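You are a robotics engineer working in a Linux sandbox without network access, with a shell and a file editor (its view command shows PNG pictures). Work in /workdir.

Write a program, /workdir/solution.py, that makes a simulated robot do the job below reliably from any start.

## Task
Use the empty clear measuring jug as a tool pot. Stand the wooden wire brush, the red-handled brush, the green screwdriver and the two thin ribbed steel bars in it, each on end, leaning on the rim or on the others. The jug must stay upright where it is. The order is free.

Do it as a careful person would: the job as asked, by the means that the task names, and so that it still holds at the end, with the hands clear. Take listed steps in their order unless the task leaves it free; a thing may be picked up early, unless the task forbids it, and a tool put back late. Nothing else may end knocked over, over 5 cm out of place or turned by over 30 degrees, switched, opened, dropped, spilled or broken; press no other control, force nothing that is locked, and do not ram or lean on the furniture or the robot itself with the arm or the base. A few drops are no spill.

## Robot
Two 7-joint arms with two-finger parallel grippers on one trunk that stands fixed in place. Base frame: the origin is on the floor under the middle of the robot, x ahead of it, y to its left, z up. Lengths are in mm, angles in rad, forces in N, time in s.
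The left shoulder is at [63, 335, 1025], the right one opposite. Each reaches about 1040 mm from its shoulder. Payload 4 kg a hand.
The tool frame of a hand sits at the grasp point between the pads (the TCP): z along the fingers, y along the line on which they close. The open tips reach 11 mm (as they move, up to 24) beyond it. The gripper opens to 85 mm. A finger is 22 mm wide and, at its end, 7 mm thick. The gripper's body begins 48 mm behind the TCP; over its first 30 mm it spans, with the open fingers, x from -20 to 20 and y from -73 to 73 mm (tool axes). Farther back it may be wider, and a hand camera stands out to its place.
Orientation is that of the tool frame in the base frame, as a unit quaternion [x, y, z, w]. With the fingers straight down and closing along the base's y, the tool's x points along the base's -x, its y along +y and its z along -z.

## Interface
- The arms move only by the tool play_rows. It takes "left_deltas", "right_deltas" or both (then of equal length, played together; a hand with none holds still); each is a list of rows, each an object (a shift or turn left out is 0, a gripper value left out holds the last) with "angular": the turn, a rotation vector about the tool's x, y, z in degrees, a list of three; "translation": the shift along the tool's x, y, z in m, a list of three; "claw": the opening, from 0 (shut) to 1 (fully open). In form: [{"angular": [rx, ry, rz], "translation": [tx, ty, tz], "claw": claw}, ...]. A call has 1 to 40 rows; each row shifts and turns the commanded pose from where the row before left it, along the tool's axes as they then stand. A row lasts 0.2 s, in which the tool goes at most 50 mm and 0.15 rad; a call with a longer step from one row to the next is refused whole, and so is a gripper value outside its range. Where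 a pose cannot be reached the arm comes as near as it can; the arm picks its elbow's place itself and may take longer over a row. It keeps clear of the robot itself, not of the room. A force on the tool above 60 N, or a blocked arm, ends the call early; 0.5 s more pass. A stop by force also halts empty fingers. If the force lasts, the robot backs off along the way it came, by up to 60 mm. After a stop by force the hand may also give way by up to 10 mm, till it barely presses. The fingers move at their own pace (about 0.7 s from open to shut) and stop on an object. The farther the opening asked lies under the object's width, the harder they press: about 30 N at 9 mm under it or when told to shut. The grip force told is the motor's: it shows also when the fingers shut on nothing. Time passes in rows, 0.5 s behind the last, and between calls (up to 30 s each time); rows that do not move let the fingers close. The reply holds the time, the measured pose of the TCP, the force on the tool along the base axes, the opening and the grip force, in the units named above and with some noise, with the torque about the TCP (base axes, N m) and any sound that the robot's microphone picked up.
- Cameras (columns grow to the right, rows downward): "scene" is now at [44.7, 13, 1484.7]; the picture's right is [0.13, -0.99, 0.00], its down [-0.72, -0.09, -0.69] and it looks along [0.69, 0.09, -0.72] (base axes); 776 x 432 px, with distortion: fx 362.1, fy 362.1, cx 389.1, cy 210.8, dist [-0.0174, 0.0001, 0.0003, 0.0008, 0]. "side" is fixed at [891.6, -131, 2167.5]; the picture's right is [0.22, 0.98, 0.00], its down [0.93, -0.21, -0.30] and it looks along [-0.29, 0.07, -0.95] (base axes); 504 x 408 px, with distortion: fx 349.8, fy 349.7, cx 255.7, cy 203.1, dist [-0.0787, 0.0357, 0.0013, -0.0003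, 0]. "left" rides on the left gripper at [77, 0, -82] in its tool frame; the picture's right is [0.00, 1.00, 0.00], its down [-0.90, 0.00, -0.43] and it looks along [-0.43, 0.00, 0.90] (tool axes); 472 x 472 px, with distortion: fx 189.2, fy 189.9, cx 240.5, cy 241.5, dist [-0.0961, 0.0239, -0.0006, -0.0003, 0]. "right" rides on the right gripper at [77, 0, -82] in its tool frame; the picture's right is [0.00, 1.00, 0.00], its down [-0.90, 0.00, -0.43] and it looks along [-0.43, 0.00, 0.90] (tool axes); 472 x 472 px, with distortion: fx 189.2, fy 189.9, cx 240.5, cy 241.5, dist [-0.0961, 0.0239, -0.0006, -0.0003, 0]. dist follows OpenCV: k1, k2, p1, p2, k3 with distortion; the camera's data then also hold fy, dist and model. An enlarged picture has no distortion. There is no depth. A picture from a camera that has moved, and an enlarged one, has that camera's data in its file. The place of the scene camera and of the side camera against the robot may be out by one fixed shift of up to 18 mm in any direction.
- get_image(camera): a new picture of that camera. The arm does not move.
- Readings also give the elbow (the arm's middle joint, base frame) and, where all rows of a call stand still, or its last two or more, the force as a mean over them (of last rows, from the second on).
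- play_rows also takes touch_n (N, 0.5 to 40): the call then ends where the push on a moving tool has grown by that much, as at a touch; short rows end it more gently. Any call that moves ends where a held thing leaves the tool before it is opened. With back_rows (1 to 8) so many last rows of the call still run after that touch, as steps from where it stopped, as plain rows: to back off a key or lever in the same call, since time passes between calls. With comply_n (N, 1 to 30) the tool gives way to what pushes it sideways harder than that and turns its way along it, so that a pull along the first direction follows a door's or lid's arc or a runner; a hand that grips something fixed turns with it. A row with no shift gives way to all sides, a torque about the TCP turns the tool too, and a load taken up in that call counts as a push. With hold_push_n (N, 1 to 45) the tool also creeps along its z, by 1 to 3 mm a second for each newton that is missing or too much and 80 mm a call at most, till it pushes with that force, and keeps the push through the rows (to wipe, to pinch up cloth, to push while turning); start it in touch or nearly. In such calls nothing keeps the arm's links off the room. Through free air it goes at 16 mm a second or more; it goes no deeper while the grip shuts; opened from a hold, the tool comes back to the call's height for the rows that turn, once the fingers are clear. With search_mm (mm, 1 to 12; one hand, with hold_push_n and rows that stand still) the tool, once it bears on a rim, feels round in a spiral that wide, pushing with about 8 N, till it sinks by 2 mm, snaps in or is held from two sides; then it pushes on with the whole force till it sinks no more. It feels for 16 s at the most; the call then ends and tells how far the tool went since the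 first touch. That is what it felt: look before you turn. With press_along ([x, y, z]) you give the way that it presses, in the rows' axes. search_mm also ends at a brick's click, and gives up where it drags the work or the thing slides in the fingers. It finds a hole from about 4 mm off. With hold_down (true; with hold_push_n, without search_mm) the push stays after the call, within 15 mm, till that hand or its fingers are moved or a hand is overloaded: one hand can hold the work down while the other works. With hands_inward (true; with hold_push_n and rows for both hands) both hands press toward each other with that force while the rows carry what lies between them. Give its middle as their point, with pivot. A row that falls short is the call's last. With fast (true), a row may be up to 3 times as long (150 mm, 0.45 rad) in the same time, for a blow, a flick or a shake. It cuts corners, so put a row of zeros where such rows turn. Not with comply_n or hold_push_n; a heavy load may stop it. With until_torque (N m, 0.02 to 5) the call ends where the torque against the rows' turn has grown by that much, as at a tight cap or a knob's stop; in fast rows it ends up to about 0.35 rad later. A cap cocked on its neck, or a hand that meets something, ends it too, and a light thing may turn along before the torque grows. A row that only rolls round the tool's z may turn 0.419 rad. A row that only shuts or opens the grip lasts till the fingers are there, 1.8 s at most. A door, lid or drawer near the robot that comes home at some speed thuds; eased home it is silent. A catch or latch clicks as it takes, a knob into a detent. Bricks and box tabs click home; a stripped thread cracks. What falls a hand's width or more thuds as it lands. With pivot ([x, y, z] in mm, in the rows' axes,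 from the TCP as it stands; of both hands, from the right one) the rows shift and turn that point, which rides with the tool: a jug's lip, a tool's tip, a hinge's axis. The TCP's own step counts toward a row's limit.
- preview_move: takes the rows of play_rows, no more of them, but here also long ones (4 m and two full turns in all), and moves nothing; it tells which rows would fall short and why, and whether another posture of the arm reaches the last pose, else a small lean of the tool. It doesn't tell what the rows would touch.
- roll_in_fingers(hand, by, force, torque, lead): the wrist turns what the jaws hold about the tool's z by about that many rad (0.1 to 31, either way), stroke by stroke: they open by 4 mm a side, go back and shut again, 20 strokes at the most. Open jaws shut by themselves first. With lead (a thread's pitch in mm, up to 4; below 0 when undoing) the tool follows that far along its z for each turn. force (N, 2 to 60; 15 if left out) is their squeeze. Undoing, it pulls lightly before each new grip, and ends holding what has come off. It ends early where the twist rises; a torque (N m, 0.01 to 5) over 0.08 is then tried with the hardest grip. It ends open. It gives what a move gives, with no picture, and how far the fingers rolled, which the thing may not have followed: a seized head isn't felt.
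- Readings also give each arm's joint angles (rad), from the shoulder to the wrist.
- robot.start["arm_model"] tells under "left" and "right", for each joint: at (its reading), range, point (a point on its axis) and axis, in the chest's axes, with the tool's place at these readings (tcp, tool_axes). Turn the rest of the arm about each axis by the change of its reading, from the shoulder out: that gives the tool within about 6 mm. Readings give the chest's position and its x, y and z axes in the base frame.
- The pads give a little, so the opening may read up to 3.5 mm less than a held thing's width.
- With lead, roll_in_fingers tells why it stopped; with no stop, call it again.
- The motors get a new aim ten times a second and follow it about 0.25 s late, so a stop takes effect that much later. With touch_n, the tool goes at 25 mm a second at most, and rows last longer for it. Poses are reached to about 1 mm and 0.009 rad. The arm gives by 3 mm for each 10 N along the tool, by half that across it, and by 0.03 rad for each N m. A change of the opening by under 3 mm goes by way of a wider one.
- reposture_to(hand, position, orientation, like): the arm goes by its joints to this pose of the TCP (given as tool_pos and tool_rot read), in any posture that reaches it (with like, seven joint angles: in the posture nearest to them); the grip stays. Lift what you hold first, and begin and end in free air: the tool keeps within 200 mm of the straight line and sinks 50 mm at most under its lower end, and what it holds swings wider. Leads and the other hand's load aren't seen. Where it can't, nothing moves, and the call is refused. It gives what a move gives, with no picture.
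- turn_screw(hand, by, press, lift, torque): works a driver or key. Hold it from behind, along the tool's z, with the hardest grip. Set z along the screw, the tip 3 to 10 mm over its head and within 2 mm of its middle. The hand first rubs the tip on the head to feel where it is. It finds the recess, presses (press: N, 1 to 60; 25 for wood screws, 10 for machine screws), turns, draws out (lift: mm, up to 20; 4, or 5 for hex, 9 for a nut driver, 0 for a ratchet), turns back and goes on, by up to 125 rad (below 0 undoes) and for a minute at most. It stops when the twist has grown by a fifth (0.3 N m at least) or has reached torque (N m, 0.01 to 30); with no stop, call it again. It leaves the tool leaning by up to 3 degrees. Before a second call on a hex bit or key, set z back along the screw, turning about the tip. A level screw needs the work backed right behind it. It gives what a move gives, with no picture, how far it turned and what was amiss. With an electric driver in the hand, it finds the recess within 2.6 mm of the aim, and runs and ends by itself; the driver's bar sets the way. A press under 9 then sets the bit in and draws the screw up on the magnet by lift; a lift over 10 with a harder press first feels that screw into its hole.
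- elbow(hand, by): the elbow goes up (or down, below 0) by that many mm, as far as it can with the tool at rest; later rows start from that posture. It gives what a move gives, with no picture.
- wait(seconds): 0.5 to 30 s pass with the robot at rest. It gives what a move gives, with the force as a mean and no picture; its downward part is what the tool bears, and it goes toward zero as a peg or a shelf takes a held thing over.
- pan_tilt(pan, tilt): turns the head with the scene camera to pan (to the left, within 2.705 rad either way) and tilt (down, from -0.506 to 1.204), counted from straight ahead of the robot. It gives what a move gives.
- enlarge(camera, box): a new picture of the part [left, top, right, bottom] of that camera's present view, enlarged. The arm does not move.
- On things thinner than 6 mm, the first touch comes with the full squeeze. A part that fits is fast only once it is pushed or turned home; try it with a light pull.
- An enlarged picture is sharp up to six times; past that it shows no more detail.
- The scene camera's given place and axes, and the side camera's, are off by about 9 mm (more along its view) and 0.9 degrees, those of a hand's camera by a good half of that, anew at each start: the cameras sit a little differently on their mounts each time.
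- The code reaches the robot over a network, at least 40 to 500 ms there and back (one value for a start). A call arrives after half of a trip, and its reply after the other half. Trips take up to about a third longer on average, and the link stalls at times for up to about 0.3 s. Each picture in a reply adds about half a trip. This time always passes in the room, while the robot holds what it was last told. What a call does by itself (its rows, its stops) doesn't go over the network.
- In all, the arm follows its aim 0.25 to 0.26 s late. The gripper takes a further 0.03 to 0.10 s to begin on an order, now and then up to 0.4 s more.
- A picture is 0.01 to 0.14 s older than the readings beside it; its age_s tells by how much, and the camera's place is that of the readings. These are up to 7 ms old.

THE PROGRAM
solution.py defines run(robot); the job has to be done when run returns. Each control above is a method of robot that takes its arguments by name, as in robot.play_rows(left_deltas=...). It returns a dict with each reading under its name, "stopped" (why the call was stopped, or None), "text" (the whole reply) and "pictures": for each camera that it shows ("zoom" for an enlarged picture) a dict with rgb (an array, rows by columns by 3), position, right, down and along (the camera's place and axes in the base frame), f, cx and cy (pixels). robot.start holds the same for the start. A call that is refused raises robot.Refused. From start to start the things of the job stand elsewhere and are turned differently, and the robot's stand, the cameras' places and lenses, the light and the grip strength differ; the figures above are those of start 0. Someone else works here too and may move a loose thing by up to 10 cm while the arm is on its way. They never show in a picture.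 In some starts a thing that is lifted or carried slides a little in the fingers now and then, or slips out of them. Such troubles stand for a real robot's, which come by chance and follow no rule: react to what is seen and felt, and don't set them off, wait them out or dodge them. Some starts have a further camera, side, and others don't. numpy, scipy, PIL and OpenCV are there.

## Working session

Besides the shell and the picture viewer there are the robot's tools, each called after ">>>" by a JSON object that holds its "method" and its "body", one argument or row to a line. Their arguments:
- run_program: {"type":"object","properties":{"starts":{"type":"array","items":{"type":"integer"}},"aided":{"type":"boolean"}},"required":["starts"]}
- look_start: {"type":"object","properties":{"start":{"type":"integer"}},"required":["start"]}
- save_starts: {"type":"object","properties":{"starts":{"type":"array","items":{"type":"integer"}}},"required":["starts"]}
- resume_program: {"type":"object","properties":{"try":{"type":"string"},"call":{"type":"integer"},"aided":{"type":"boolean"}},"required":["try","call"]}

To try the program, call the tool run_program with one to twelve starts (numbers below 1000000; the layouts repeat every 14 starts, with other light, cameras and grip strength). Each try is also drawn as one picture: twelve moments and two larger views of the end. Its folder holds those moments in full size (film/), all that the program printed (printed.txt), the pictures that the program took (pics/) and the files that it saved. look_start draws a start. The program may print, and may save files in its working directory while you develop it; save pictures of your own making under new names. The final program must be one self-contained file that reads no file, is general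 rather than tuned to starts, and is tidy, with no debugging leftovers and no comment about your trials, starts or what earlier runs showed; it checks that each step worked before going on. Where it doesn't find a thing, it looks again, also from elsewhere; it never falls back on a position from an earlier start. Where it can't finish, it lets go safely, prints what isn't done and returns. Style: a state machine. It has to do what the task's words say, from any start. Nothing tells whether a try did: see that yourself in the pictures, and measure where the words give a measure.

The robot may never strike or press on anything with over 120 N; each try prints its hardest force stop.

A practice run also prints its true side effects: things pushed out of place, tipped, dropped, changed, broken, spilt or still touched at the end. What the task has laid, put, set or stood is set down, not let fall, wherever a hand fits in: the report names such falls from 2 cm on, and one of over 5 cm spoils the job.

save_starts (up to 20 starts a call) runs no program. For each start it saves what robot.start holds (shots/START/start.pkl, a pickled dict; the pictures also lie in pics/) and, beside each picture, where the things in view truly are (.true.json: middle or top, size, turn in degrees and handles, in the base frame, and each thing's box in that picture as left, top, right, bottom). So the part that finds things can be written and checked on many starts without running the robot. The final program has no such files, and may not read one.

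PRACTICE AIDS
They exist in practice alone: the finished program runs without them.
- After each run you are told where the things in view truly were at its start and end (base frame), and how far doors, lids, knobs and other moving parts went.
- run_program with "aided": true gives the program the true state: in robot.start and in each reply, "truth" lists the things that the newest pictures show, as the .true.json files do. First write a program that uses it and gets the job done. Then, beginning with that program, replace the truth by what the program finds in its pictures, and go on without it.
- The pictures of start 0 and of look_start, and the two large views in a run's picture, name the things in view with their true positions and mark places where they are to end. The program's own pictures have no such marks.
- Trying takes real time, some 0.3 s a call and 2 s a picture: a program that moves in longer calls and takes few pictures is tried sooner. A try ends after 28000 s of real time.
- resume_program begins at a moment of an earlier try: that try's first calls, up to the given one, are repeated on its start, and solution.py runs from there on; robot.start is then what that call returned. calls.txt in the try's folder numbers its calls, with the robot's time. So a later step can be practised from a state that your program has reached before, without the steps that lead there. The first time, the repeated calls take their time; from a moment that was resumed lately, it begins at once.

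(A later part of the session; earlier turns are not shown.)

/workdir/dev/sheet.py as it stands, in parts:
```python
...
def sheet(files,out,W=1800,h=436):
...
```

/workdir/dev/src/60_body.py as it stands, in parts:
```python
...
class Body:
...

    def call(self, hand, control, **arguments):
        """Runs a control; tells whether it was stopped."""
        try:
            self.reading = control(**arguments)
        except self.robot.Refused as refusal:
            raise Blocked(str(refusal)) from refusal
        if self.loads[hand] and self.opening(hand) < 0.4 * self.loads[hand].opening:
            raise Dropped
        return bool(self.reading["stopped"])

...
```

```bash
cd /workdir/dev; cat src/40_arm.py src/50_plan.py
```

```text
# ---------------------------------------------------------------- the arms

def tip_reach(opening):
    """How far the fingertips stand beyond the TCP; they swing forward as they shut."""
    return np.sqrt(57.15 ** 2 - (opening / 2 - 5) ** 2) - 32.85


def hand_balls(opening):
    """The hand in its own axes as rows of (x, y, z, radius); the first 12 are the fingers' ends."""
    pad, tip = opening / 2, tip_reach(opening)
    link = np.array([4, pad + 16, tip - 47, 14])
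    knuckle = np.array([4, 48 + opening / 12, -65 - opening / 4, 15])
    fingers = [(6.5, pad + 3.5, tip - 4.5, 4.5), (5, pad + 5.5, tip - 16, 6.5), (5, pad + 6, tip - 30, 7),
               link, (link + knuckle) / 2, knuckle]
    rows = [np.multiply(ball, (x, y, 1, 1)) for ball in fingers for x in (-1, 1) for y in (-1, 1)]
    rows += [(0, y, z, 21) for y in (-22, 0, 22) for z in (-68, -92)]
    rows += [(0, 0, z, 39) for z in (-125, -160, -195, -230, -265)] + [(0, 0, -309, 50)]
    rows += [(-43, y, z, 13) for y in (-7, 7) for z in (-92, -109)]
    rows += [(80, 0, -98, 19), (55, 0, -112, 15)] + [(58, y, -151, 23) for y in (-28, 0, 28)]
    return np.array(rows, float)


def place_points(points, p, R):
    """Points given in a hand's axes, for any number of poses of that hand."""
    return p[..., None, :] + points @ np.swapaxes(R, -1, -2)


def hand_frame(bearing, pitch):
    """A hand that points this way (degrees), with its camera on top."""
    z = heading(np.radians(bearing)) * np.cos(np.radians(pitch)) - UP * np.sin(np.radians(pitch))
    y = heading(np.radians(bearing - 90))
    return np.column_stack([np.cross(y, z), y, z])


class Arm:
    """One arm's kinematics, for many postures at once."""

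    def __init__(self, model, chest):
        self.home, (self.low, self.high) = np.array(model["at"]), np.array(model["range"]).T
        self.points, self.axes = np.array(model["point"]) + chest, unit(model["axis"])
        self.tcp = np.array(model["tcp"]) + chest
        self.frame = Rotation.from_matrix(np.array(model["tool_axes"]).T).as_matrix()

    def forward(self, q):
        """The TCP's place and axes, and a point on each joint's axis with its direction."""
        R, t, points, axes = np.eye(3)[None], np.zeros((len(q), 3)), [], []
        for i in range(7):
            points.append(R @ self.points[i] + t)
            axes.append(R @ self.axes[i] + 0 * t)
            R = R @ turn(np.outer(q[:, i] - self.home[i], self.axes[i]))
            t = points[-1] - R @ self.points[i]
        return R @ self.tcp + t, R @ self.frame, np.stack(points, 1), np.stack(axes, 1)

    def inverse(self, p, R, q, steps):
        """From the postures q toward the pose, elbow kept upright; also tells which of them got there."""
        for step in range(steps):
            place, frame, points, axes = self.forward(q)
            error = np.hstack([(p - place) / 400, Rotation.from_matrix(R @ frame.transpose(0, 2, 1)).as_rotvec()])
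            J = np.concatenate([np.cross(axes, place[:, None] - points) / 400, axes], 2)
            pull = -0.3 * q * (np.arange(7) == 2) * (step < steps - 5)
            rest = error - np.einsum("nji,nj->ni", J, pull)
            for _ in range(2):
                move = pull + (J @ np.linalg.solve(J.transpose(0, 2, 1) @ J + 1e-3 * np.eye(6), rest[..., None]))[..., 0]
                J = J * ~((q <= self.low + 0.16) & (move < 0) | (q >= self.high - 0.16) & (move > 0))[..., None]
            move /= np.maximum(1, 2 * np.abs(move).max(1, keepdims=True))
            q = np.clip(q + move, self.low + 0.15, self.high - 0.15)
        return q, np.linalg.norm(error, axis=1) < 0.004

    def within_reach(self, p, R):
        return np.linalg.norm(p - 309 * R[..., 2] - self.points[1], axis=-1) < 728

    def postures(self, poses, now):
        """Postures at the first pose from which the arm can follow the others smoothly, the nearest first."""
        if not all(self.within_reach(*pose) for pose in poses):
            return []
        way = poses[0][0] - 309 * poses[0][1][:, 2] - self.points[1]
        swing = np.arctan2(way[1], way[0]) * self.axes[0, 2]
        seeds = [(swing, 0.5, 0, 1.5, *wrist) for wrist in itertools.product((-2, -0.7, 0.7, 2), (-1, 1), (-2, 0, 2))]
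        first, good = self.inverse(*poses[0], np.array([now, *seeds]), 30)
        q = first
        for pose in poses[1:]:
            after, reached = self.inverse(*pose, q, 10)
            good &= reached & (np.abs(after - q).max(1) < 0.9) & (np.minimum(abs(q[:, 5]), abs(after[:, 5])) > 0.3)
            q = after
        found = []
        for q in sorted(first[good & (np.abs(first[:, 2]) < 0.9)],
                        key=lambda q: np.linalg.norm(q - now) + 3 * abs(q[2]) + max(abs(q[4]) - 2, 0)):
            if all(np.abs(q - other).max() > 1 for other in found):
                found.append(q)
        return found

    def balls(self, q, hand):
        """The arm with the given balls of its hand (and load), for each posture: centres and radii."""
        p, R, joints, _ = self.forward(q)
        shares = np.array([0, 0.2, 0.4, 0.6, 0.8])[:, None]
        links = [joints[:, 3:4] + shares * (joints[:, end:end + 1] - joints[:, 3:4]) for end in (5, 1)]
        return np.concatenate([place_points(hand[:, :3], p, R), *links], 1), np.append(hand[:, 3], [50] * 10)


@dataclass
class Hold:
    """A tool in a hand: its foot and axis in the hand's axes, and the fingers' opening on it."""
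    tool: Tool
    foot: np.ndarray
    axis: np.ndarray
    opening: float

    def balls(self):
        kind = self.tool.kind
        s = np.append(np.arange(4, kind.length - 6, 9), kind.length - 4)
        thick, spare = kind.half_thickness(s), kind.half_width(s) - kind.half_thickness(s)
        middle = self.foot + np.outer(s, self.axis)
        rows = [np.column_stack([middle + np.outer(spare * side, (0, 1, 0)), thick])[(spare > 0) | (side > 0)]
                for side in (-1, 1)]
        if kind.bristles:
            tufts = middle[s > kind.bristles + 8] + 20 * unit(np.cross(self.axis, (0, 1, 0)))
            rows.append(np.column_stack([tufts, np.full(len(tufts), 13)]))
        return np.vstack(rows)


# ---------------------------------------------------------------- planning

HOVER = 70
ENTRY = Jug.HEIGHT + 25


@dataclass
class Room:
    """What a moving hand has to keep clear of. Until the bench is mapped, all of it counts as cluttered."""
    level: float
    bench: Bench
    jug: Jug
    tools: list
    other_arm: tuple

    def clearance(self, points, solid_jug=True):
        """Signed distance to everything but the bench's top."""
        gaps = [points[..., 0] + np.maximum(np.abs(points[..., 1]) - 150, 0) - 200]
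        gaps.append(self.bench.clearance(points) if self.bench else points[..., 2] - self.level - 255)
        if self.jug:
            gaps.append(self.jug.clearance(points, solid_jug))
        gaps += [tool.clearance(points) for tool in self.tools]
        for a, b, radius in self.other_arm:
            share = np.clip((points - a) @ (b - a) / np.sum((b - a) ** 2), 0, 1)
            gaps.append(np.linalg.norm(points - a - share[..., None] * (b - a), axis=-1) - radius)
        return np.minimum.reduce(gaps)

    def gaps(self, centres, radii, solid_jug=True):
        return np.minimum(self.clearance(centres, solid_jug), centres[..., 2] - self.level) - radii


def plan_route(arm, room, start, goals, balls, load=None):
    """Postures that lead clear of everything to one of the goals, or None.

    load is a point in the hand's axes that is best kept low and over the bench.
    """
    along = np.linspace(0, 4, 33)[1:-1]
    blend = np.maximum(1 - np.abs(along[:, None] - np.arange(5)), 0)

    def knots(rows):
        return np.hstack([np.tile(start, (len(rows), 1)), rows, np.tile(goal, (len(rows), 1))]).reshape(-1, 5, 7)

    def gaps(q):
        centres, radii = arm.balls(q, balls)
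        return room.gaps(centres[:, :-5], radii[:-5])

    def costs(rows):
        path = knots(rows)
        q = (blend @ path).reshape(-1, 7)
        parts = [np.linalg.norm(np.maximum(35 - gaps(q), 0), axis=1), np.diff(path, axis=1) * [40, 40, 60, 40, 25, 25, 20],
                 300 * np.maximum(np.maximum(arm.low + 0.12 - path, path - arm.high + 0.12), 0)]
        if load is not None:
            point = place_points(load[None], *arm.forward(q)[:2])[:, 0]
            parts += [0.15 * np.maximum(room.bench.front + 110 - point[:, 0], 0), 0.015 * (point[:, 2] - room.level)]
        return np.hstack([part.reshape(len(rows), -1) for part in parts])

    def slopes(row):
        values = costs(np.vstack([row, row + 0.01 * np.eye(len(row))]))
        return (values[1:] - values[0]).T / 0.01

    best = None
    for lift, goal in itertools.product((0.1, 0.45), goals):
        guess = np.linspace(start, goal, 5)[1:-1] - lift * (np.arange(7) == 1)
        fit = least_squares(lambda row: costs(row[None])[0], guess.ravel(), slopes, max_nfev=14, ftol=0.01, x_scale=0.3)
        path = np.clip(knots(fit.x[None])[0], arm.low + 0.02, arm.high - 0.02)
        least = gaps(np.linspace(path[:-1], path[1:], 20, axis=1).reshape(-1, 7)).min(1)
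        wanted = min(20, least[0] - 2, least[-1] - 2)
        if best is None or least.min() - wanted > best[0]:
            best = least.min() - wanted, least.min(), path[1:]
        if best[0] >= 0:
            break
    return best[2] if best and (best[0] >= 0 or best[1] > 5) else None


@dataclass
class Grasp:
    """s: where along the tool; slant, roll: the hand's angles to it in degrees; flip: -1 puts the camera at the foot."""
    s: float
    slant: float
    roll: float
    flip: int
    spare: float

    def width(self, tool):
        return 2 * tool.kind.half_width(self.s)

    def opening(self, tool):
        return min(self.width(tool) + self.spare, 84)

    def pose(self, tool, level):
        """The hand's place and axes, and how far its shut fingertips then reach past the tool's axis."""
        down = turn(tool.axis * np.radians(self.roll)) @ unit(tool.axis * tool.axis[2] - UP)
        sin, cos = np.sin(np.radians(self.slant)), np.cos(np.radians(self.slant))
        x, z = self.flip * (sin * tool.axis + cos * down), sin * down - cos * tool.axis
        R = np.column_stack([x, np.cross(z, x), z])
        p = tool.point(self.s) - z * tip_reach(self.width(tool))
        lowest = min(lowest_tip(p, R, opening) for opening in (self.width(tool), self.opening(tool)))
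        depth = min((lowest - level - 1) / -z[2], 18)
        return p + z * depth, R, depth

    def hold(self, tool, p, R):
        return Hold(tool, R.T @ (tool.foot - p), R.T @ tool.axis, self.width(tool))

    def clearance(self, tool, p, R, room):
        """The least gap between the open hand and anything but this tool and the bench under the fingers."""
        balls = hand_balls(self.opening(tool))
        centres = place_points(balls[:, :3], p, R)
        return min((room.clearance(centres) - balls[:, 3]).min(), (centres[:, 2] - balls[:, 3] - room.level)[12:].min())


def lowest_tip(p, R, opening):
    return p[2] + R[2, 2] * tip_reach(opening) - 11 * abs(R[2, 0]) - (opening / 2 + 7) * abs(R[2, 1])


def standing_grasps(kind):
    """Grasps from which the tool can be stood up, each with a cost."""
    rolls = [0, kind.roll / 2, -kind.roll / 2, kind.roll, -kind.roll] if kind.roll else [0]
    return [(i + 1.5 * j + abs(roll) / 5 + (30 - spare) / 6, Grasp(s, slant, roll, 1, spare))
            for i, s in enumerate(kind.holds) for j, slant in enumerate(kind.slants)
            for roll in rolls for spare in (30, 18)]


def carrying_grasps(kind):
    """Grasps near the balance point, good enough to lay the tool elsewhere, each with a cost."""
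    slants = (90, 80, 100) if kind is BAR else (90, 78, 102, 66, 114, 54, 126, 45, 135)
    rolls = (0, 10, -10, 18, -18, 26, -26) if kind.roll else (0, 7, -7)
    return [(abs(off) / 12 + abs(slant - 90) / 12 + abs(roll) / 5 + (30 - spare) / 6,
             Grasp(kind.balance + off, slant, roll, flip, spare))
            for off in (0, 22, -22, 45, -45, 68, -68, 90, -90) for slant in slants for roll in rolls
            for flip in (1, -1) for spare in (30, 18) if abs(off) < 50 or kind is BAR]


def usable_grasps(tool, grasps, arm, room, now):
    """Yields (cost, grasp, postures over it) for the grasps that are clear and within reach, the best first."""
    ranked = []
    for cost, grasp in grasps:
        p, R, depth = grasp.pose(tool, room.level)
        if depth >= min(tool.kind.half_thickness(grasp.s) / 3, 4) and arm.within_reach(p + UP * HOVER, R):
            gap = grasp.clearance(tool, p, R, room)
            if gap > 3:
                ranked.append((cost + max(16 - gap, 0) / 3, grasp, p, R))
    for cost, grasp, p, R in sorted(ranked, key=lambda row: row[0])[:25]:
        postures = arm.postures([(p + UP * HOVER, R), (p, R)], now)
        if postures:
            yield cost, grasp, postures


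def release_opening(hold):
    return min(hold.opening + 14, 85)


def plan_stand(hold, side, arm, room, now, like=None):
    """The hand's pose that stands the tool on the jug's floor, all but leaning on the rim; None if there is none.

    The tool gets there straight down from above the rim, and the open hand leaves backward.
    like is a hand orientation to stay close to. Returns (place, axes, postures above the rim, cost).
    """
    jug, kind, rng, count = room.jug, hold.tool.kind, np.random.default_rng(3), 4000
    tool, hand = hold.balls(), hand_balls(release_opening(hold))
    bearing, facing = rng.uniform(-np.pi, np.pi, count), np.radians(rng.uniform(-20, 95, count)) * -side
    offset, skew = rng.uniform(-34, 24, count), rng.uniform(-0.3, 0.3, count)
    outward = heading(bearing)
    feet = (jug.base + UP * (jug.FLOOR + 1) + outward * offset[:, None]
            + np.cross(UP, outward) * (skew * (45 - offset))[:, None])
    ahead = unit(UP - hold.axis * hold.axis[2])
    in_hand = np.array([hold.axis, ahead, np.cross(hold.axis, ahead)])
    at_rim = np.full(count, 40.0)
    for _ in range(4):
        axes = unit(jug.base + UP * jug.HEIGHT + outward * at_rim[:, None] - feet)
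        ahead = unit(heading(facing) - axes * dot(axes, heading(facing))[:, None])
        R = np.stack([axes, ahead, np.cross(axes, ahead)], -1) @ in_hand
        p = feet - R @ hold.foot
        wall = jug.clearance(place_points(tool[:, :3], p, R), False) - tool[:, 3]
        at_rim += wall.min(1) - 3
    lean = np.degrees(np.arccos(axes[:, 2]))
    edgewise = (1 - np.abs(dot(ahead, outward))) * (kind.half_width(170) > 1.5 * kind.half_thickness(170))
    cost = (0.6 * np.maximum(14 - lean, 0) + 4 * np.abs(skew) + 5 * edgewise + 2 * np.abs(facing * -side - 0.95)
            + 6 * (1 - np.cos(bearing - np.radians(kind.lean[0]))) + 0.08 * np.abs(offset - kind.lean[1]))
    if like is not None:
        cost += 4 * Rotation.from_matrix(R @ like.T).magnitude()
    lowest = np.argsort((tool[:, :3] - hold.foot) @ hold.axis)[:len(tool) // 4]
    keep = np.flatnonzero((np.abs(wall.min(1) - 3) < 1.5) & (wall[:, lowest].min(1) > 6) & (lean > 10)
                          & arm.within_reach(p + UP * ENTRY, R))
    for lifts, backs, best in (([0], [], 500), ([0, 15, 35, 60, 90, 125, 170], [20, 45, 70], 20)):
        moves = [p[keep] + UP * lift for lift in lifts] + [p[keep] - R[keep, :, 2] * back for back in backs]
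        hand_gap = np.min([room.gaps(place_points(hand[:, :3], at, R[keep]), hand[:, 3]).min(1) for at in moves], 0)
        tool_gap = np.full(len(keep), 99.0)
        for other, at in itertools.product(room.tools, moves[:len(lifts)]):
            if other.place == "jug":
                gap = other.clearance(place_points(tool[:, :3], at, R[keep])) - tool[:, 3]
                tool_gap = np.minimum(tool_gap, gap.min(1))
        total = cost[keep] + np.maximum(20 - hand_gap, 0) ** 2 / 25 + np.maximum(12 - tool_gap, 0) ** 2 / 15
        order = [i for i in np.argsort(total) if hand_gap[i] > 2 and tool_gap[i] > -4][:best]
        keep, total = keep[order], total[order]
        if not len(keep):
            return None
    for i, value in zip(keep, total):
        postures = arm.postures([(p[i] + UP * lift, R[i]) for lift in (ENTRY, ENTRY / 2, 0)]
                                + [(p[i] - 70 * R[i, :, 2], R[i])], now)
        if postures:
            return p[i], R[i], postures, value
    return None


def plan_laying(hold, arm, room, now, regrasp):
    """The hand's pose that lays the tool on a free patch of bench where regrasp(tool) finds a good grasp.

    Returns (place, axes, postures over it), or None.
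    """
    kind, rng, count = hold.tool.kind, np.random.default_rng(4), 1500
    here, frame = (part[0] for part in arm.forward(now[None])[:2])
    middle = here + frame @ (hold.foot + hold.axis * kind.length / 2)
    axes = unit(heading(rng.uniform(-np.pi, np.pi, count)) + UP * kind.slope)
    middles = np.column_stack([middle[:2] + rng.uniform(-350, 350, (count, 2)), np.full(count, room.level + kind.rest[0])])
    s = np.linspace(-0.5, 0.5, 14)[:, None] * kind.length
    points = middles[:, None] + axes[:, None] * s
    free = np.minimum(room.clearance(points).min(1) - 45, Grid.at(room.bench.inset, points).min(1) - 35)
    cost = np.linalg.norm(middles - middle, axis=1) / 100 + np.arccos(np.clip(axes @ frame @ hold.axis, -1, 1))
    down = unit(UP - hold.axis * hold.axis[2])
    in_hand, hand, options = np.array([hold.axis, down, np.cross(hold.axis, down)]), hand_balls(hold.opening + 20), []
    for i in [i for i in np.argsort(cost - np.minimum(free, 40) / 25) if free[i] > 0][:150]:
        down = unit(axes[i] * axes[i, 2] - UP)
        R = np.column_stack([axes[i], down, np.cross(axes[i], down)]) @ in_hand
        laid = Tool(kind, "bench", middles[i] - axes[i] * kind.length / 2, axes[i])
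        p = laid.foot - R @ hold.foot
        if room.gaps(place_points(hand[12:, :3], p, R), hand[12:, 3]).min() > 10:
            postures = arm.postures([(p + UP * HOVER, R), (p, R)], now)
            if postures:
                options.append((regrasp(laid) + len(options) / 4, p, R, postures))
                if options[-1][0] < 2 + len(options) / 4 or len(options) > 24:
                    break
    return min(options, key=lambda option: option[0])[1:] if options else None
```

```bash
cd /workdir/dev; cat dbg.py build.py; cat /workdir/solution.py; ls /workdir/runs
```

```text
"""Development wrapper: records every call, logs beliefs against the truth, draws overlays."""
import sys,os,time,pickle,traceback
os.environ.setdefault('OMP_NUM_THREADS','1')
import sol
from sol import *
np.set_printoptions(precision=1,suppress=True,linewidth=200)
NAMES={'wire brush':WIRE_BRUSH,'grease brush':RED_BRUSH,'cross screwdriver':SCREWDRIVER,'ribbed cross bar':BAR}
class Rec:
    def __init__(s,robot,log):
        s._r,s.start,s.Refused,s.log,s.n,s.truth,s.t=robot,robot.start,robot.Refused,log,0,{},0
        s.f=open('rec.pkl','wb'); pickle.dump(robot.start,s.f)
    def __getattr__(s,name):
        def f(**k):
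            s.n+=1
            try: r=getattr(s._r,name)(**k)
            except s.Refused as e:
                pickle.dump((name,k,str(e)),s.f); s.log(f'   {s.n} {name} REFUSED {e}'); raise
            pickle.dump((name,k,r),s.f); s.f.flush()
            if r.get('truth'): s.truth=[t for t in r['truth'] if t['name'] in NAMES or 'jug' in t['name']] or s.truth
            h=k.get('hand') or next((h for h in HANDS if h+'_deltas' in k),None)
            if h:
                s.t=r['time']
                extra=[x for x in r if 'reach' in x or 'sound' in x or 'short' in x]
                s.log(f"   {s.n} {name[:4]}{len(k.get(h+'_deltas',[])) or ''} t{r['time']} {h[0]} p{np.array(r[h+'_tool_pos'])} F{np.linalg.norm(r[h+'_contact_force']):.1f} w{r[h+'_width']} q{np.array(r[h+'_joint angles'])}"+(f" dq{np.abs(np.array(r[h+'_joint angles'])-k['like']).max():.2f}" if 'like' in k else '')+(' STOP '+r['stopped'][:70] if r['stopped'] else '')+''.join(f' [{x}: {r[x]}]' for x in extra))
            return r
        return f
class Dbg(Job):
    def __init__(s,robot,draw=True):
        s.out=open('log.txt','w'); s.rec=Rec(robot,s.log) if not isinstance(robot,Replay) else robot; s.draw=draw; s.views=[]
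        sol.print=lambda *a:(s.log('!! '+' '.join(map(str,a))),print(*a))
        super().__init__(s.rec)
        look=s.body.look
        def look2(*a,**k):
            v=look(*a,**k); v.n=s.rec.n; v.clean={k:x.copy() for k,x in v.looks.items()}; s.views.append(v); return v
        s.body.look=look2
    def log(s,x): s.out.write(x+'\n'); s.out.flush()
    def describe(s,t):
        if t.foot is None: return f'{t.kind.name[:5]}:None'
        c=t.point(t.kind.length/2); o=f'{t.kind.name[:5]}:{t.place}'
        if t.place in('jug','hand'): o+=f' foot{t.foot-s.jug.base} {np.degrees(np.arccos(t.axis[2])):.0f}@{np.degrees(np.arctan2(t.axis[1],t.axis[0])):.0f}'
        else: o+=f' c{c} yaw{np.degrees(np.arctan2(t.axis[1],t.axis[0])):.0f}'
        T=[x for x in s.rec.truth if NAMES.get(x['name']) is t.kind]
        if T:
            x=min(T,key=lambda x:np.linalg.norm(c-x['centre'])); o+=f" err{c-x['centre']} z{x['foot_top_z']}"
        return o
    def wrap(s,name,views,f,which):
        fresh=[]
        for v in views:
            w=View.__new__(View); w.__dict__.update(v.__dict__); w.looks=v.clean; fresh.append(w)
        r=f()
        for t in which():
            sh,ag=sighting(t.kind,t.foot,t.axis,fresh) if t.foot is not None else (0,0)
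            if sh>.2 or t.place is None: s.log(f'  {name} {s.describe(t)} seen{sh:.2f}/{ag:.2f}')
        if s.draw:
            for v in views:
                im=v.rgb[...,::-1].copy(); im[np.isnan(v.clean['red'])]//=2
                for t in s.tools:
                    if t.foot is not None:
                        for p in v.project(t.point(np.linspace(0,t.kind.length,9))):
                            if np.abs(p).max()<3000: cv2.circle(im,tuple(p.round().astype(int)),2,{'jug':(255,255,0),'hand':(255,0,255),'bench':(0,255,255),None:(0,0,255)}[t.place],-1)
                for h in(0,145):
                    for p in v.project(s.jug.base+UP*h+heading(np.arange(16)*np.pi/8)*s.jug.radius(h)):
                        if np.abs(p).max()<3000: cv2.circle(im,tuple(p.round().astype(int)),1,(0,255,0),-1)
                cv2.imwrite(f'ov_{v.n:03d}.jpg',im)
        return r
    def update_tools(s,views,places): return s.wrap('tools',views,lambda:Job.update_tools(s,views,places),lambda:[t for t in s.tools if t.place in places or t.place is None])
    def update_hold(s,views):
        h=s.hold; r=s.wrap('hold',views,lambda:Job.update_hold(s,views),lambda:[s.tool]); g=s.hold
        s.log(f'  hold s {-h.foot@h.axis:.0f}->{-g.foot@g.axis:.0f} slant {np.degrees(np.arccos(-h.axis[2])):.1f}->{np.degrees(np.arccos(-g.axis[2])):.1f} same={g is h}'); return r
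    def update_jug(s,views):
        b,val=fit_jug(views,s.level,s.jug.base,130); old=s.jug.base; r=Job.update_jug(s,views)
        T=[x for x in s.rec.truth if 'jug' in x['name']]
        s.log(f'  jug {r} val{val:.2f} shift{(b-old)[:2]}'+(f" err{(s.jug.base-T[0]['centre']+15*heading(np.radians(T[0]['yaw'])))[:2]} yaw{T[0]['yaw']} z{T[0]['foot_top_z']}" if T else '')); return r
    def plan_stand(s,like=None):
        r=Job.plan_stand(s,like)
        if r:
            p,R=r[:2]; a=R@s.hold.axis
            s.log(f'  stand c{r[3]:.1f} foot{(p+R@s.hold.foot-s.jug.base)[:2]} {np.degrees(np.arccos(a[2])):.0f}@{np.degrees(np.arctan2(a[1],a[0])):.0f} az{np.degrees(np.arctan2(R[1,2],R[0,2])):.0f} pit{-np.degrees(np.arcsin(R[2,2])):.0f} q{r[2][0]}')
        else: s.log('  stand NONE')
        return r
    def step(s,state):
        s.log(f'== {state.name} t{s.rec.t} cpu{time.process_time():.0f}'+(f' {s.hand} {s.tool.kind.name} {s.grasp} direct={s.direct}' if state is State.REACH else ''))
        s.views=[]
        return super().step(state)
class Replay:
    class Refused(Exception): pass
    def __init__(s,d):
        s.f=open(d+'/rec.pkl','rb'); s.start=pickle.load(s.f); s.n=0; s.truth={}; s.t=0
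    def __getattr__(s,name):
        def f(**k):
            n,k0,r=pickle.load(s.f); s.n+=1
            if n!=name: raise EOFError(f'diverged at {s.n}: {name} vs {n}')
            if isinstance(r,str): raise s.Refused(r)
            if r.get('truth'): s.truth=[t for t in r['truth'] if t['name'] in NAMES or 'jug' in t['name']] or s.truth
            s.t=r.get('time',s.t)
            return r
        return f
def run(robot):
    j=Dbg(robot)
    try: j.run()
    except Exception:
        j.log(traceback.format_exc()); print(traceback.format_exc()[-700:])
import glob
open('/workdir/dev/sol.py','w').write(''.join(open(f).read() for f in sorted(glob.glob('/workdir/dev/src/*.py'))).rstrip()+'\n')
import sys; sys.path.insert(0,'/workdir/dev')
from dbg import run
002_start0
003_start0
004_start0
005_start1
006_start15
007_start14
008_start0
008_start1
008_start10
008_start11
008_start2
008_start3
008_start4
008_start5
008_start6
008_start7
008_start8
008_start9
009_start1
```

```bash
cd /workdir/dev; sed -i 's/def call(self, hand, control, \*\*arguments)/def call(self, hand, control, \/, **arguments)/' src/60_body.py; python build.py; python -c "import sol"; python --version
```

```text
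Python 3.13.15
```

>>> {"method": "run_program", "body": {
  "starts": [1],
  "aided": true
}}

```text
start 1: the program ran to its end; ended at 543 s after 246 calls; force stops 0; side effects: none; picture: runs/010_start1/film.png
truly, at the start (base frame, mm): wire brush middle [657.0, -339.0, 920.0], turned -161.0 degrees; measuring jug middle [572.0, 6.0, 972.0], turned 140.0 degrees; grease brush middle [616.0, 473.0, 908.0], turned 102.0 degrees; cross screwdriver middle [810.0, 248.0, 915.0], turned 4.0 degrees; ribbed cross bar middle [697.0, -234.0, 904.0], turned 168.0 degrees; ribbed cross bar middle [656.0, -158.0, 904.0], turned 170.0 degrees
truly, at the end (base frame, mm): wire brush middle [598.0, 3.0, 1037.0], turned -85.0 degrees; measuring jug middle [572.0, 6.0, 972.0], turned 141.0 degrees; grease brush middle [562.0, 34.0, 1014.0], turned 159.0 degrees; cross screwdriver middle [605.0, -2.0, 994.0], turned 115.0 degrees; ribbed cross bar middle [563.0, -37.0, 1019.0], turned -123.0 degrees; ribbed cross bar middle [539.0, -22.0, 1026.0], turned -162.0 degrees; steel test coupon middle [628.0, -500.0, 905.0], turned -80.0 degrees; steel test coupon middle [718.0, -500.0, 905.0], turned -97.0 degrees; spattered gas nozzle middle [848.0, -140.0, 1022.0], turned 0.0 degrees; bending pin middle [848.0, 170.0, 965.0], turned 0.0 degrees; rebar offcut middle [735.0, 560.0, 912.0], turned -93.0 degrees; right workbench drawer middle [695.0, -404.0, 778.0], slid to 0.0 (shut 0.0, open 415.0); left workbench drawer middle [695.0, 404.0, 778.0], slid to 0.0 (shut 0.0, open 415.0); rebar offcut middle [757.0, 560.0, 912.0], turned -91.0 degrees; offcut tin middle [768.0, 560.0, 925.0], turned -90.0 degrees
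truly, parts that move: left workbench drawer slides from 0 (shut) to 415 (open) mm: 0 at the start, 0 to 0 on the way, 0 at the end; vice jaw slides from 0 (shut) to 80 (open) mm: -0 at the start, -0 to -0 on the way, -0 at the end; vice screw bar turns from 0 (shut) to 200 (open) degrees: -0 at the start, -0 to -0 on the way, -0 at the end; parts scale tare button slides from 0 (shut) to 2 (open) mm: -0 at the start, -0 to -0 on the way, -0 at the end; right workbench drawer slides from 0 (shut) to 415 (open) mm: 0 at the start, 0 to 0 on the way, 0 at the end; bench grinder switch turns from -7 (shut) to 7 (open) degrees: -7 at the start, -7 to -7 on the way, -7 at the end; bench grinder wheels turns from 0 (shut) to 180 (open) degrees: 0 at the start, 0 to 0 on the way, 0 at the end
Not done: not seen in the jug: green screwdriver, wire brush.
```

View /workdir/runs/010_start1/film.png

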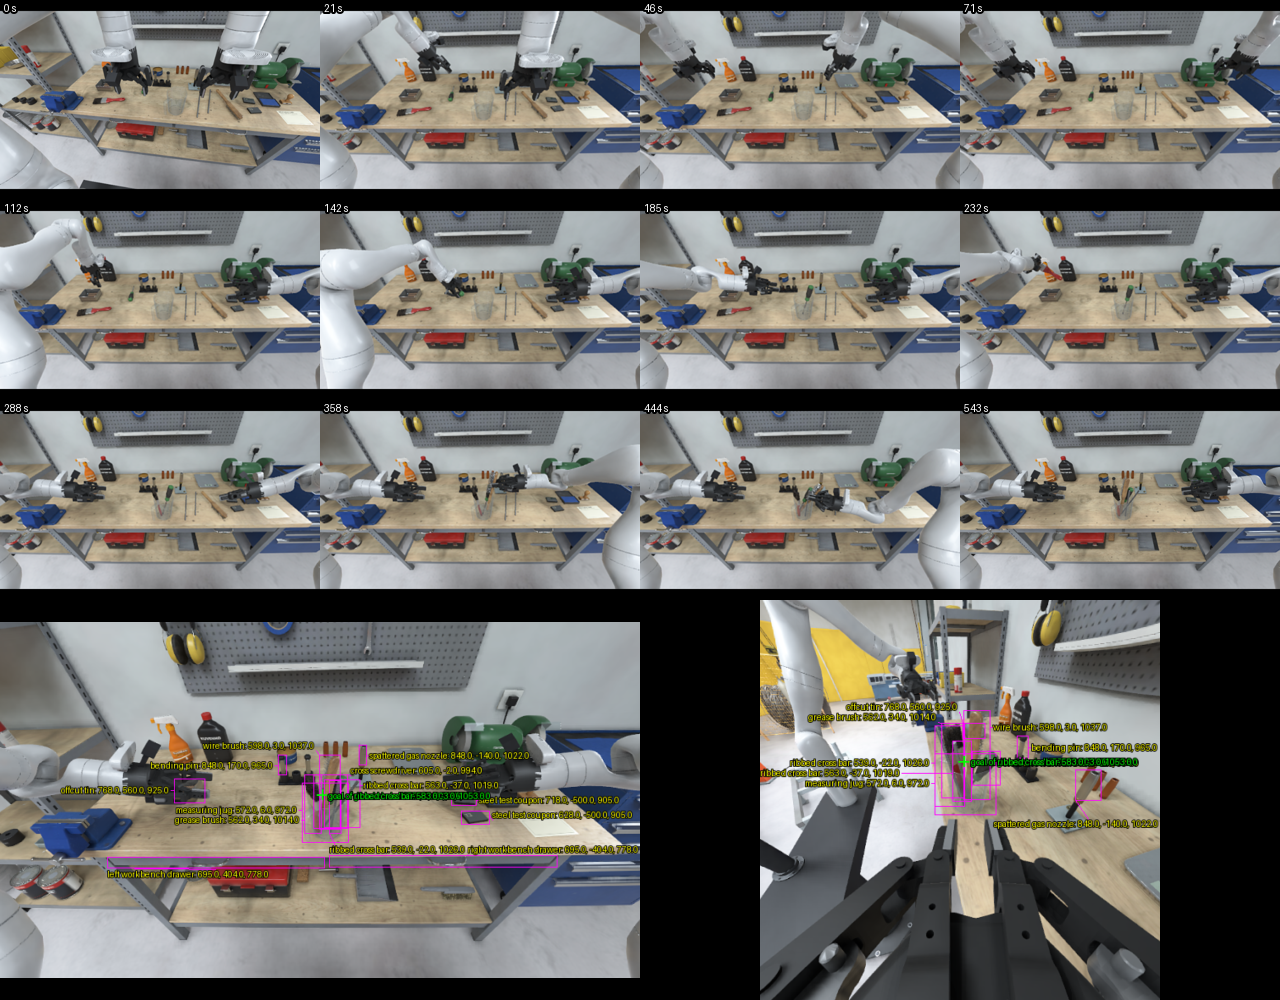

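```bash
cd /workdir/runs/010_start1; grep -v '^   [0-9]' log.txt | cut -c1-200
```

```text
== SURVEY t0 cpu0
  tools green:bench c[809.6 247.1 910.9] yaw-177 err[-0.4 -0.9 -4.1] z[900.0, 931.0] seen1.00/0.84
  tools red-h:bench c[618.6 468.  908.5] yaw102 err[ 2.6 -5.   0.5] z[900.0, 917.0] seen1.00/0.86
  tools wire :bench c[ 662.7 -338.8  929. ] yaw-160 err[5.7 0.2 9. ] z[900.0, 940.0] seen1.00/0.87
  tools steel:bench c[ 658.2 -159.2  902. ] yaw-10 err[ 2.2 -1.2 -2. ] z[900.0, 907.0] seen1.00/1.00
  tools steel:bench c[ 697.2 -235.   903.8] yaw168 err[ 0.2 -1.  -0.2] z[900.0, 907.0] seen1.00/0.99
== CHOOSE t69.9 cpu20
== REACH t102.8 cpu21 left green screwdriver Grasp(s=174, slant=75, roll=0, flip=1, spare=30) direct=True
  tools green:bench c[815.5 247.7 910.2] yaw-177 err[ 5.5 -0.3 -4.8] z[900.0, 931.0] seen1.00/0.77
  tools red-h:bench c[623.4 467.6 908.5] yaw99 err[ 7.4 -5.4  0.5] z[900.0, 917.0] seen0.44/1.00
== GRIP t118.6 cpu22
== CARRY t136.8 cpu22
  stand c1.8 foot[ 3.1 -2.8] 14@-47 az-57 pit29 q[ 0.3  0.3  0.   1.4 -0.9  0.8  1.1]
  hold green:hand foot[-27.  102.4 207.3] 15@-45 err[ 1.7 -4.3  0.2] z[1104.0, 1309.0] seen0.79/0.53
  hold s 178->171 slant 74.9->75.6 same=False
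  jug True val2.56 shift[-0.1 -0.3] err[-1.   0.2] yaw140.0 z[900.0, 1045.0]
  stand c5.7 foot[ 3.1 -2.8] 14@-47 az-57 pit28 q[ 0.3  0.3  0.   1.4 -1.   0.7  1.2]
== LOWER t152.0 cpu23
  hold green:hand foot[  2.   -3.  174.8] 14@-46 err[ 1.7 -3.3  1. ] z[1071.0, 1276.0] seen0.83/0.59
  hold s 171->170 slant 75.6->75.7 same=False
  jug True val2.68 shift[0.3 0.2] err[-1.   0.2] yaw140.0 z[900.0, 1045.0]
  hold green:hand foot[ 5.5 -2.2  4. ] 14@-50 err[ 2.9 -4.4 -1.7] z[902.0, 1107.0] seen0.76/0.42
  hold s 170->171 slant 75.7->75.8 same=False
== RELEASE t173.3 cpu24
== INSPECT t180.6 cpu24
  jug True val3.45 shift[ 0.1 -0.4] err[-1.   0.2] yaw140.0 z[900.0, 1045.0]
  tools green:jug foot[-0.8  5.7  5.8] 21@-46 err[ 0.8 -4.8  0.4] z[900.0, 1103.0] seen1.00/0.68
== CHOOSE t188.6 cpu24
== REACH t188.6 cpu25 left red-handled brush Grasp(s=180, slant=78, roll=0, flip=1, spare=30) direct=True
  tools red-h:bench c[617.7 469.4 908.7] yaw101 err[ 1.7 -3.6  0.7] z[900.0, 917.0] seen1.00/0.90
  tools steel:bench c[ 658.2 -159.2  902. ] yaw-10 err[ 2.2 -1.2 -2. ] z[900.0, 907.0] seen0.26/0.03
== GRIP t208.4 cpu26
== CARRY t225.4 cpu26
  stand c8.7 foot[-8.8 13.6] 10@96 az-66 pit2 q[-0.   0.3 -0.   1.9  1.4 -1.2 -1. ]
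  hold red-h:hand foot[-31.  116.4 201.4] 11@95 err[ 0.6 -3.  -2.4] z[1101.0, 1323.0] seen0.81/0.71
  hold s 183->182 slant 78.0->77.5 same=False
  jug True val2.82 shift[0.2 0.2] err[-1.   0.2] yaw140.0 z[900.0, 1045.0]
  stand c8.7 foot[-8.8 13.6] 10@96 az-66 pit3 q[-0.   0.3 -0.   1.9  1.4 -1.2 -1. ]
== LOWER t245.7 cpu27
  hold red-h:hand foot[ -8.6  14.1 173.1] 10@96 err[ 1.  -3.8 -3.2] z[1074.0, 1296.0] seen0.81/0.71
  hold s 182->183 slant 77.5->77.8 same=False
  jug True val2.47 shift[ 0.2 -0.6] err[-1.   0.2] yaw140.0 z[900.0, 1045.0]
  hold red-h:hand foot[-6.  12.8  1.9] 10@99 err[ 1.5 -3.3 -2.6] z[902.0, 1124.0] seen0.78/0.29
  hold s 183->183 slant 77.8->77.8 same=True
== RELEASE t266.4 cpu28
== INSPECT t273.7 cpu28
  jug True val3.14 shift[-0.1  0.1] err[-1.   0.2] yaw140.0 z[900.0, 1045.0]
  tools green:jug foot[-2.1  7.   5.6] 22@-45 err[ 1.6 -4.8 -0.8] z[900.0, 1103.0] seen1.00/0.52
  tools red-h:jug foot[-4.7 -0.6  4. ] 17@111 err[-1.7 -7.7 -3.4] z[903.0, 1123.0] seen1.00/0.46
== CHOOSE t280.3 cpu29
== REACH t280.3 cpu29 right wire brush Grasp(s=205, slant=75, roll=0, flip=1, spare=30) direct=True
  tools wire :bench c[ 663.3 -337.9  931. ] yaw-160 err[ 6.3  1.1 11. ] z[900.0, 940.0] seen1.00/0.91
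  tools steel:bench c[ 656.4 -158.4  903.7] yaw-11 err[ 0.4 -0.4 -0.3] z[900.0, 907.0] seen1.00/1.00
  tools steel:bench c[ 698.5 -234.9  903.7] yaw167 err[ 1.5 -0.9 -0.3] z[900.0, 907.0] seen1.00/0.99
== GRIP t308.7 cpu30
== CARRY t325.2 cpu30
  stand c6.9 foot[ -5.6 -17.5] 11@-100 az87 pit5 q[-0.1  0.5 -0.   1.4  1.7 -1.6 -1.2]
  hold wire :hand foot[  -9.9 -128.9  204.8] 11@-99 err[ -1.3 -11.1  -2.3] z[1104.0, 1373.0] seen0.81/0.94
  hold s 207->201 slant 74.8->74.6 same=False
  jug True val2.37 shift[ 0.  -0.3] err[-1.   0.2] yaw140.0 z[900.0, 1045.0]
  stand c7.4 foot[ -5.6 -17.5] 11@-100 az87 pit5 q[-0.1  0.5 -0.   1.4  1.7 -1.6 -1.2]
== LOWER t345.2 cpu31
  hold wire :hand foot[ -6.7 -18.1 174.5] 10@-99 err[ -1.  -11.   -3.4] z[1074.0, 1343.0] seen0.78/0.88
  hold s 201->202 slant 74.6->75.0 same=False
  jug True val1.91 shift[-0.3  0.1] err[-1.   0.2] yaw140.0 z[900.0, 1045.0]
  hold wire :hand foot[ -6.9 -20.    3.8] 10@-99 err[ -1.4 -11.   -3.1] z[904.0, 1173.0] seen0.73/0.30
  hold s 202->202 slant 75.0->75.0 same=True
== RELEASE t365.7 cpu32
== INSPECT t373.1 cpu32
  jug True val2.72 shift[-0.6 -1.2] err[-1.   0.2] yaw140.0 z[900.0, 1045.0]
  tools green:jug foot[ 3.  40.7  4.3] 29@-62 err[ 2.6 -4.8 -1.5] z[901.0, 1089.0] seen1.00/0.47
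  tools red-h:jug foot[-4.2  6.   4. ] 13@128 err[ -0.2 -11.5  -2.7] z[902.0, 1126.0] seen1.00/0.34
== CHOOSE t376.3 cpu35
== REACH t376.3 cpu36 right steel bar Grasp(s=205, slant=90, roll=0, flip=1, spare=30) direct=True
  tools steel:bench c[ 657.1 -156.7  903.7] yaw170 err[ 1.1  1.3 -0.3] z[900.0, 907.0] seen1.00/1.00
  tools steel:bench c[ 693.2 -234.7  903.2] yaw166 err[-3.8 -0.7 -0.8] z[900.0, 907.0] seen0.43/0.96
== GRIP t391.3 cpu37
== CARRY t408.8 cpu37
  stand c3.9 foot[-15.1 -10.6] 13@-165 az76 pit-6 q[-0.   0.3 -0.   1.9  1.4 -1.5 -0.7]
  hold steel:hand foot[ -27.3 -120.4  202.2] 14@-167 err[0.4 0.4 0.9] z[1100.0, 1345.0] seen0.89/0.61
  hold s 205->204 slant 89.9->90.4 same=False
  jug True val1.70 shift[-0.2 -0.7] err[-1.   0.2] yaw140.0 z[900.0, 1045.0]
  stand c4.0 foot[-15.1 -10.6] 13@-165 az76 pit-7 q[-0.   0.3 -0.   1.9  1.4 -1.5 -0.7]
== LOWER t423.4 cpu38
  hold steel:hand foot[-14.9 -11.3 173. ] 13@-166 err[ 0.8  0.5 -0.1] z[1072.0, 1318.0] seen0.89/0.50
  hold s 204->205 slant 90.4->90.2 same=False
  jug True val1.71 shift[ 0.1 -0.5] err[-1.2 -0. ] yaw141.0 z[900.0, 1045.0]
  hold steel:hand foot[-17.4 -10.2   3.4] 14@-160 err[-1.6 -1.7 -0.9] z[904.0, 1149.0] seen0.80/0.55
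  hold s 205->205 slant 90.2->89.6 same=False
== RELEASE t444.2 cpu39
== INSPECT t451.4 cpu39
  jug True val2.61 shift[-0.9 -1.1] err[-1.2 -0. ] yaw141.0 z[900.0, 1045.0]
  tools red-h:jug foot[-3.6 30.4  4.2] 10@-179 err[-2.2 -6.4 -1.2] z[902.0, 1126.0] seen1.00/0.44
  tools steel:jug foot[-17.1  -9.    4.8] 13@-155 err[ 0.  -2.9  0.6] z[904.0, 1149.0] seen1.00/0.49
== CHOOSE t458.6 cpu41
== REACH t458.6 cpu42 right steel bar Grasp(s=205, slant=90, roll=0, flip=1, spare=30) direct=True
  tools steel:bench c[ 700.2 -234.1  903.8] yaw167 err[ 3.2 -0.1 -0.2] z[900.0, 907.0] seen1.00/0.99
== GRIP t472.4 cpu42
== CARRY t489.4 cpu42
  stand c6.9 foot[ -0.9 -11. ] 16@-126 az78 pit-15 q[-0.1  0.5 -0.   1.8  1.3 -1.7 -0.7]
  hold steel:hand foot[  -9.1 -117.9  203. ] 17@-128 err[ 1.6  1.1 -0.5] z[1102.0, 1344.0] seen0.89/0.61
  hold s 206->204 slant 90.3->89.5 same=False
  jug True val1.65 shift[-0.4 -0.1] err[-1.2 -0. ] yaw141.0 z[900.0, 1045.0]
  stand c6.9 foot[ -0.9 -11. ] 16@-126 az78 pit-14 q[-0.1  0.5 -0.   1.8  1.3 -1.7 -0.7]
== LOWER t504.0 cpu44
  hold steel:hand foot[ -3.3 -18.2 174.1] 14@-130 err[ 0.6 -2.5  0.5] z[1074.0, 1317.0] seen0.89/0.58
  hold s 204->202 slant 89.5->91.4 same=False
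  jug True val1.70 shift[-0.4  0.4] err[-1.2 -0. ] yaw141.0 z[900.0, 1045.0]
  stand c7.0 foot[ -0.9 -11. ] 16@-126 az78 pit-16 q[-0.1  0.5 -0.   1.9  1.3 -1.7 -0.7]
  hold steel:hand foot[-0.6 -9.3  3.7] 16@-127 err[ 0.9 -1.9 -0.1] z[904.0, 1145.0] seen0.86/0.24
  hold s 202->202 slant 91.4->91.4 same=True
== RELEASE t526.4 cpu45
== INSPECT t533.4 cpu45
  jug True val2.45 shift[-0.7 -1.1] err[-1.2 -0. ] yaw141.0 z[900.0, 1045.0]
  tools red-h:jug foot[-3.9 29.8  4. ] 10@-178 err[-2.6 -8.4 -1.4] z[902.0, 1126.0] seen1.00/0.43
  tools steel:jug foot[-16.1 -10.    4.1] 14@-155 err[ 0.4 -3.8 -0.2] z[904.0, 1149.0] seen1.00/0.43
  tools steel:jug foot[10.7 -1.1  7.6] 23@-134 err[-4.3 -3.6  3.4] z[904.0, 1134.0] seen1.00/0.25
== CHOOSE t540.5 cpu45
!! Not done: not seen in the jug: green screwdriver, wire brush.
```

```bash
cd /workdir/runs/010_start1; ls ov_* | tr '\n' ' '; cat /workdir/dev/sheet.py; ls film
```

```text
ov_007.jpg ov_012.jpg ov_017.jpg ov_022.jpg ov_027.jpg ov_032.jpg ov_033.jpg ov_034.jpg ov_035.jpg ov_045.jpg ov_046.jpg ov_058.jpg ov_059.jpg ov_060.jpg ov_062.jpg ov_063.jpg ov_064.jpg ov_069.jpg ov_070.jpg ov_071.jpg ov_078.jpg ov_079.jpg ov_080.jpg ov_086.jpg ov_087.jpg ov_099.jpg ov_100.jpg ov_101.jpg ov_103.jpg ov_104.jpg ov_105.jpg ov_110.jpg ov_111.jpg ov_112.jpg ov_119.jpg ov_120.jpg ov_121.jpg ov_131.jpg ov_132.jpg ov_144.jpg ov_145.jpg ov_146.jpg ov_148.jpg ov_149.jpg ov_150.jpg ov_155.jpg ov_156.jpg ov_157.jpg ov_161.jpg ov_162.jpg ov_163.jpg ov_169.jpg ov_170.jpg ov_182.jpg ov_183.jpg ov_184.jpg ov_186.jpg ov_187.jpg ov_188.jpg ov_193.jpg ov_194.jpg ov_195.jpg ov_202.jpg ov_203.jpg ov_204.jpg ov_210.jpg ov_211.jpg ov_223.jpg ov_224.jpg ov_225.jpg ov_227.jpg ov_228.jpg ov_229.jpg ov_235.jpg ov_236.jpg ov_237.jpg ov_244.jpg ov_245.jpg ov_246.jpg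 import sys,glob,cv2,numpy as np,os
def sheet(files,out,W=1800,h=436):
    rows=[];cur=[];w=0
    for f in files:
        im=cv2.imread(f) if isinstance(f,str) else f
        im=cv2.resize(im,(int(im.shape[1]*h/im.shape[0]),h),interpolation=cv2.INTER_AREA)
        if isinstance(f,str): cv2.putText(im,os.path.basename(f)[:-4],(3,16),0,.55,(0,255,255),2)
        if w+im.shape[1]>W: rows.append(cur);cur=[];w=0
        cur.append(im);w+=im.shape[1]
    rows.append(cur)
    rows=[np.hstack(r) for r in rows]; W=max(r.shape[1] for r in rows)
    cv2.imwrite(out,np.vstack([np.pad(r,((0,0),(0,W-r.shape[1]),(0,0))) for r in rows]))
if __name__=='__main__':
    d=glob.glob(f'/workdir/runs/{int(sys.argv[1]):03d}_*')[0]
    lo,hi=(int(sys.argv[2]),int(sys.argv[3])) if len(sys.argv)>3 else (1,9999)
    fs=[f for f in sorted(glob.glob(d+'/pics/*.png')) if lo<=int(os.path.basename(f).split('_')[0])<=hi]
    sheet(fs,'/workdir/pics/a.png',h=int(sys.argv[4]) if len(sys.argv)>4 else 400)
00_0s.png
01_21s.png
02_46s.png
03_71s.png
04_112s.png
05_142s.png
06_185s.png
07_232s.png
08_288s.png
09_358s.png
10_444s.png
11_543s.png
```

```bash
cd /workdir/dev; cat > ov.py <<'E'
import sys,glob
from sheet import sheet
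# ov.py RUN_START h n n n ...
d=glob.glob('/workdir/runs/'+sys.argv[1])[0]
sheet([f'{d}/ov_{int(n):03d}.jpg' for n in sys.argv[3:]],'/workdir/pics/a.png',1700,int(sys.argv[2]))
E
python ov.py 010_start1 400 161 162 163 244 245 246
```

```text
(no output)
```

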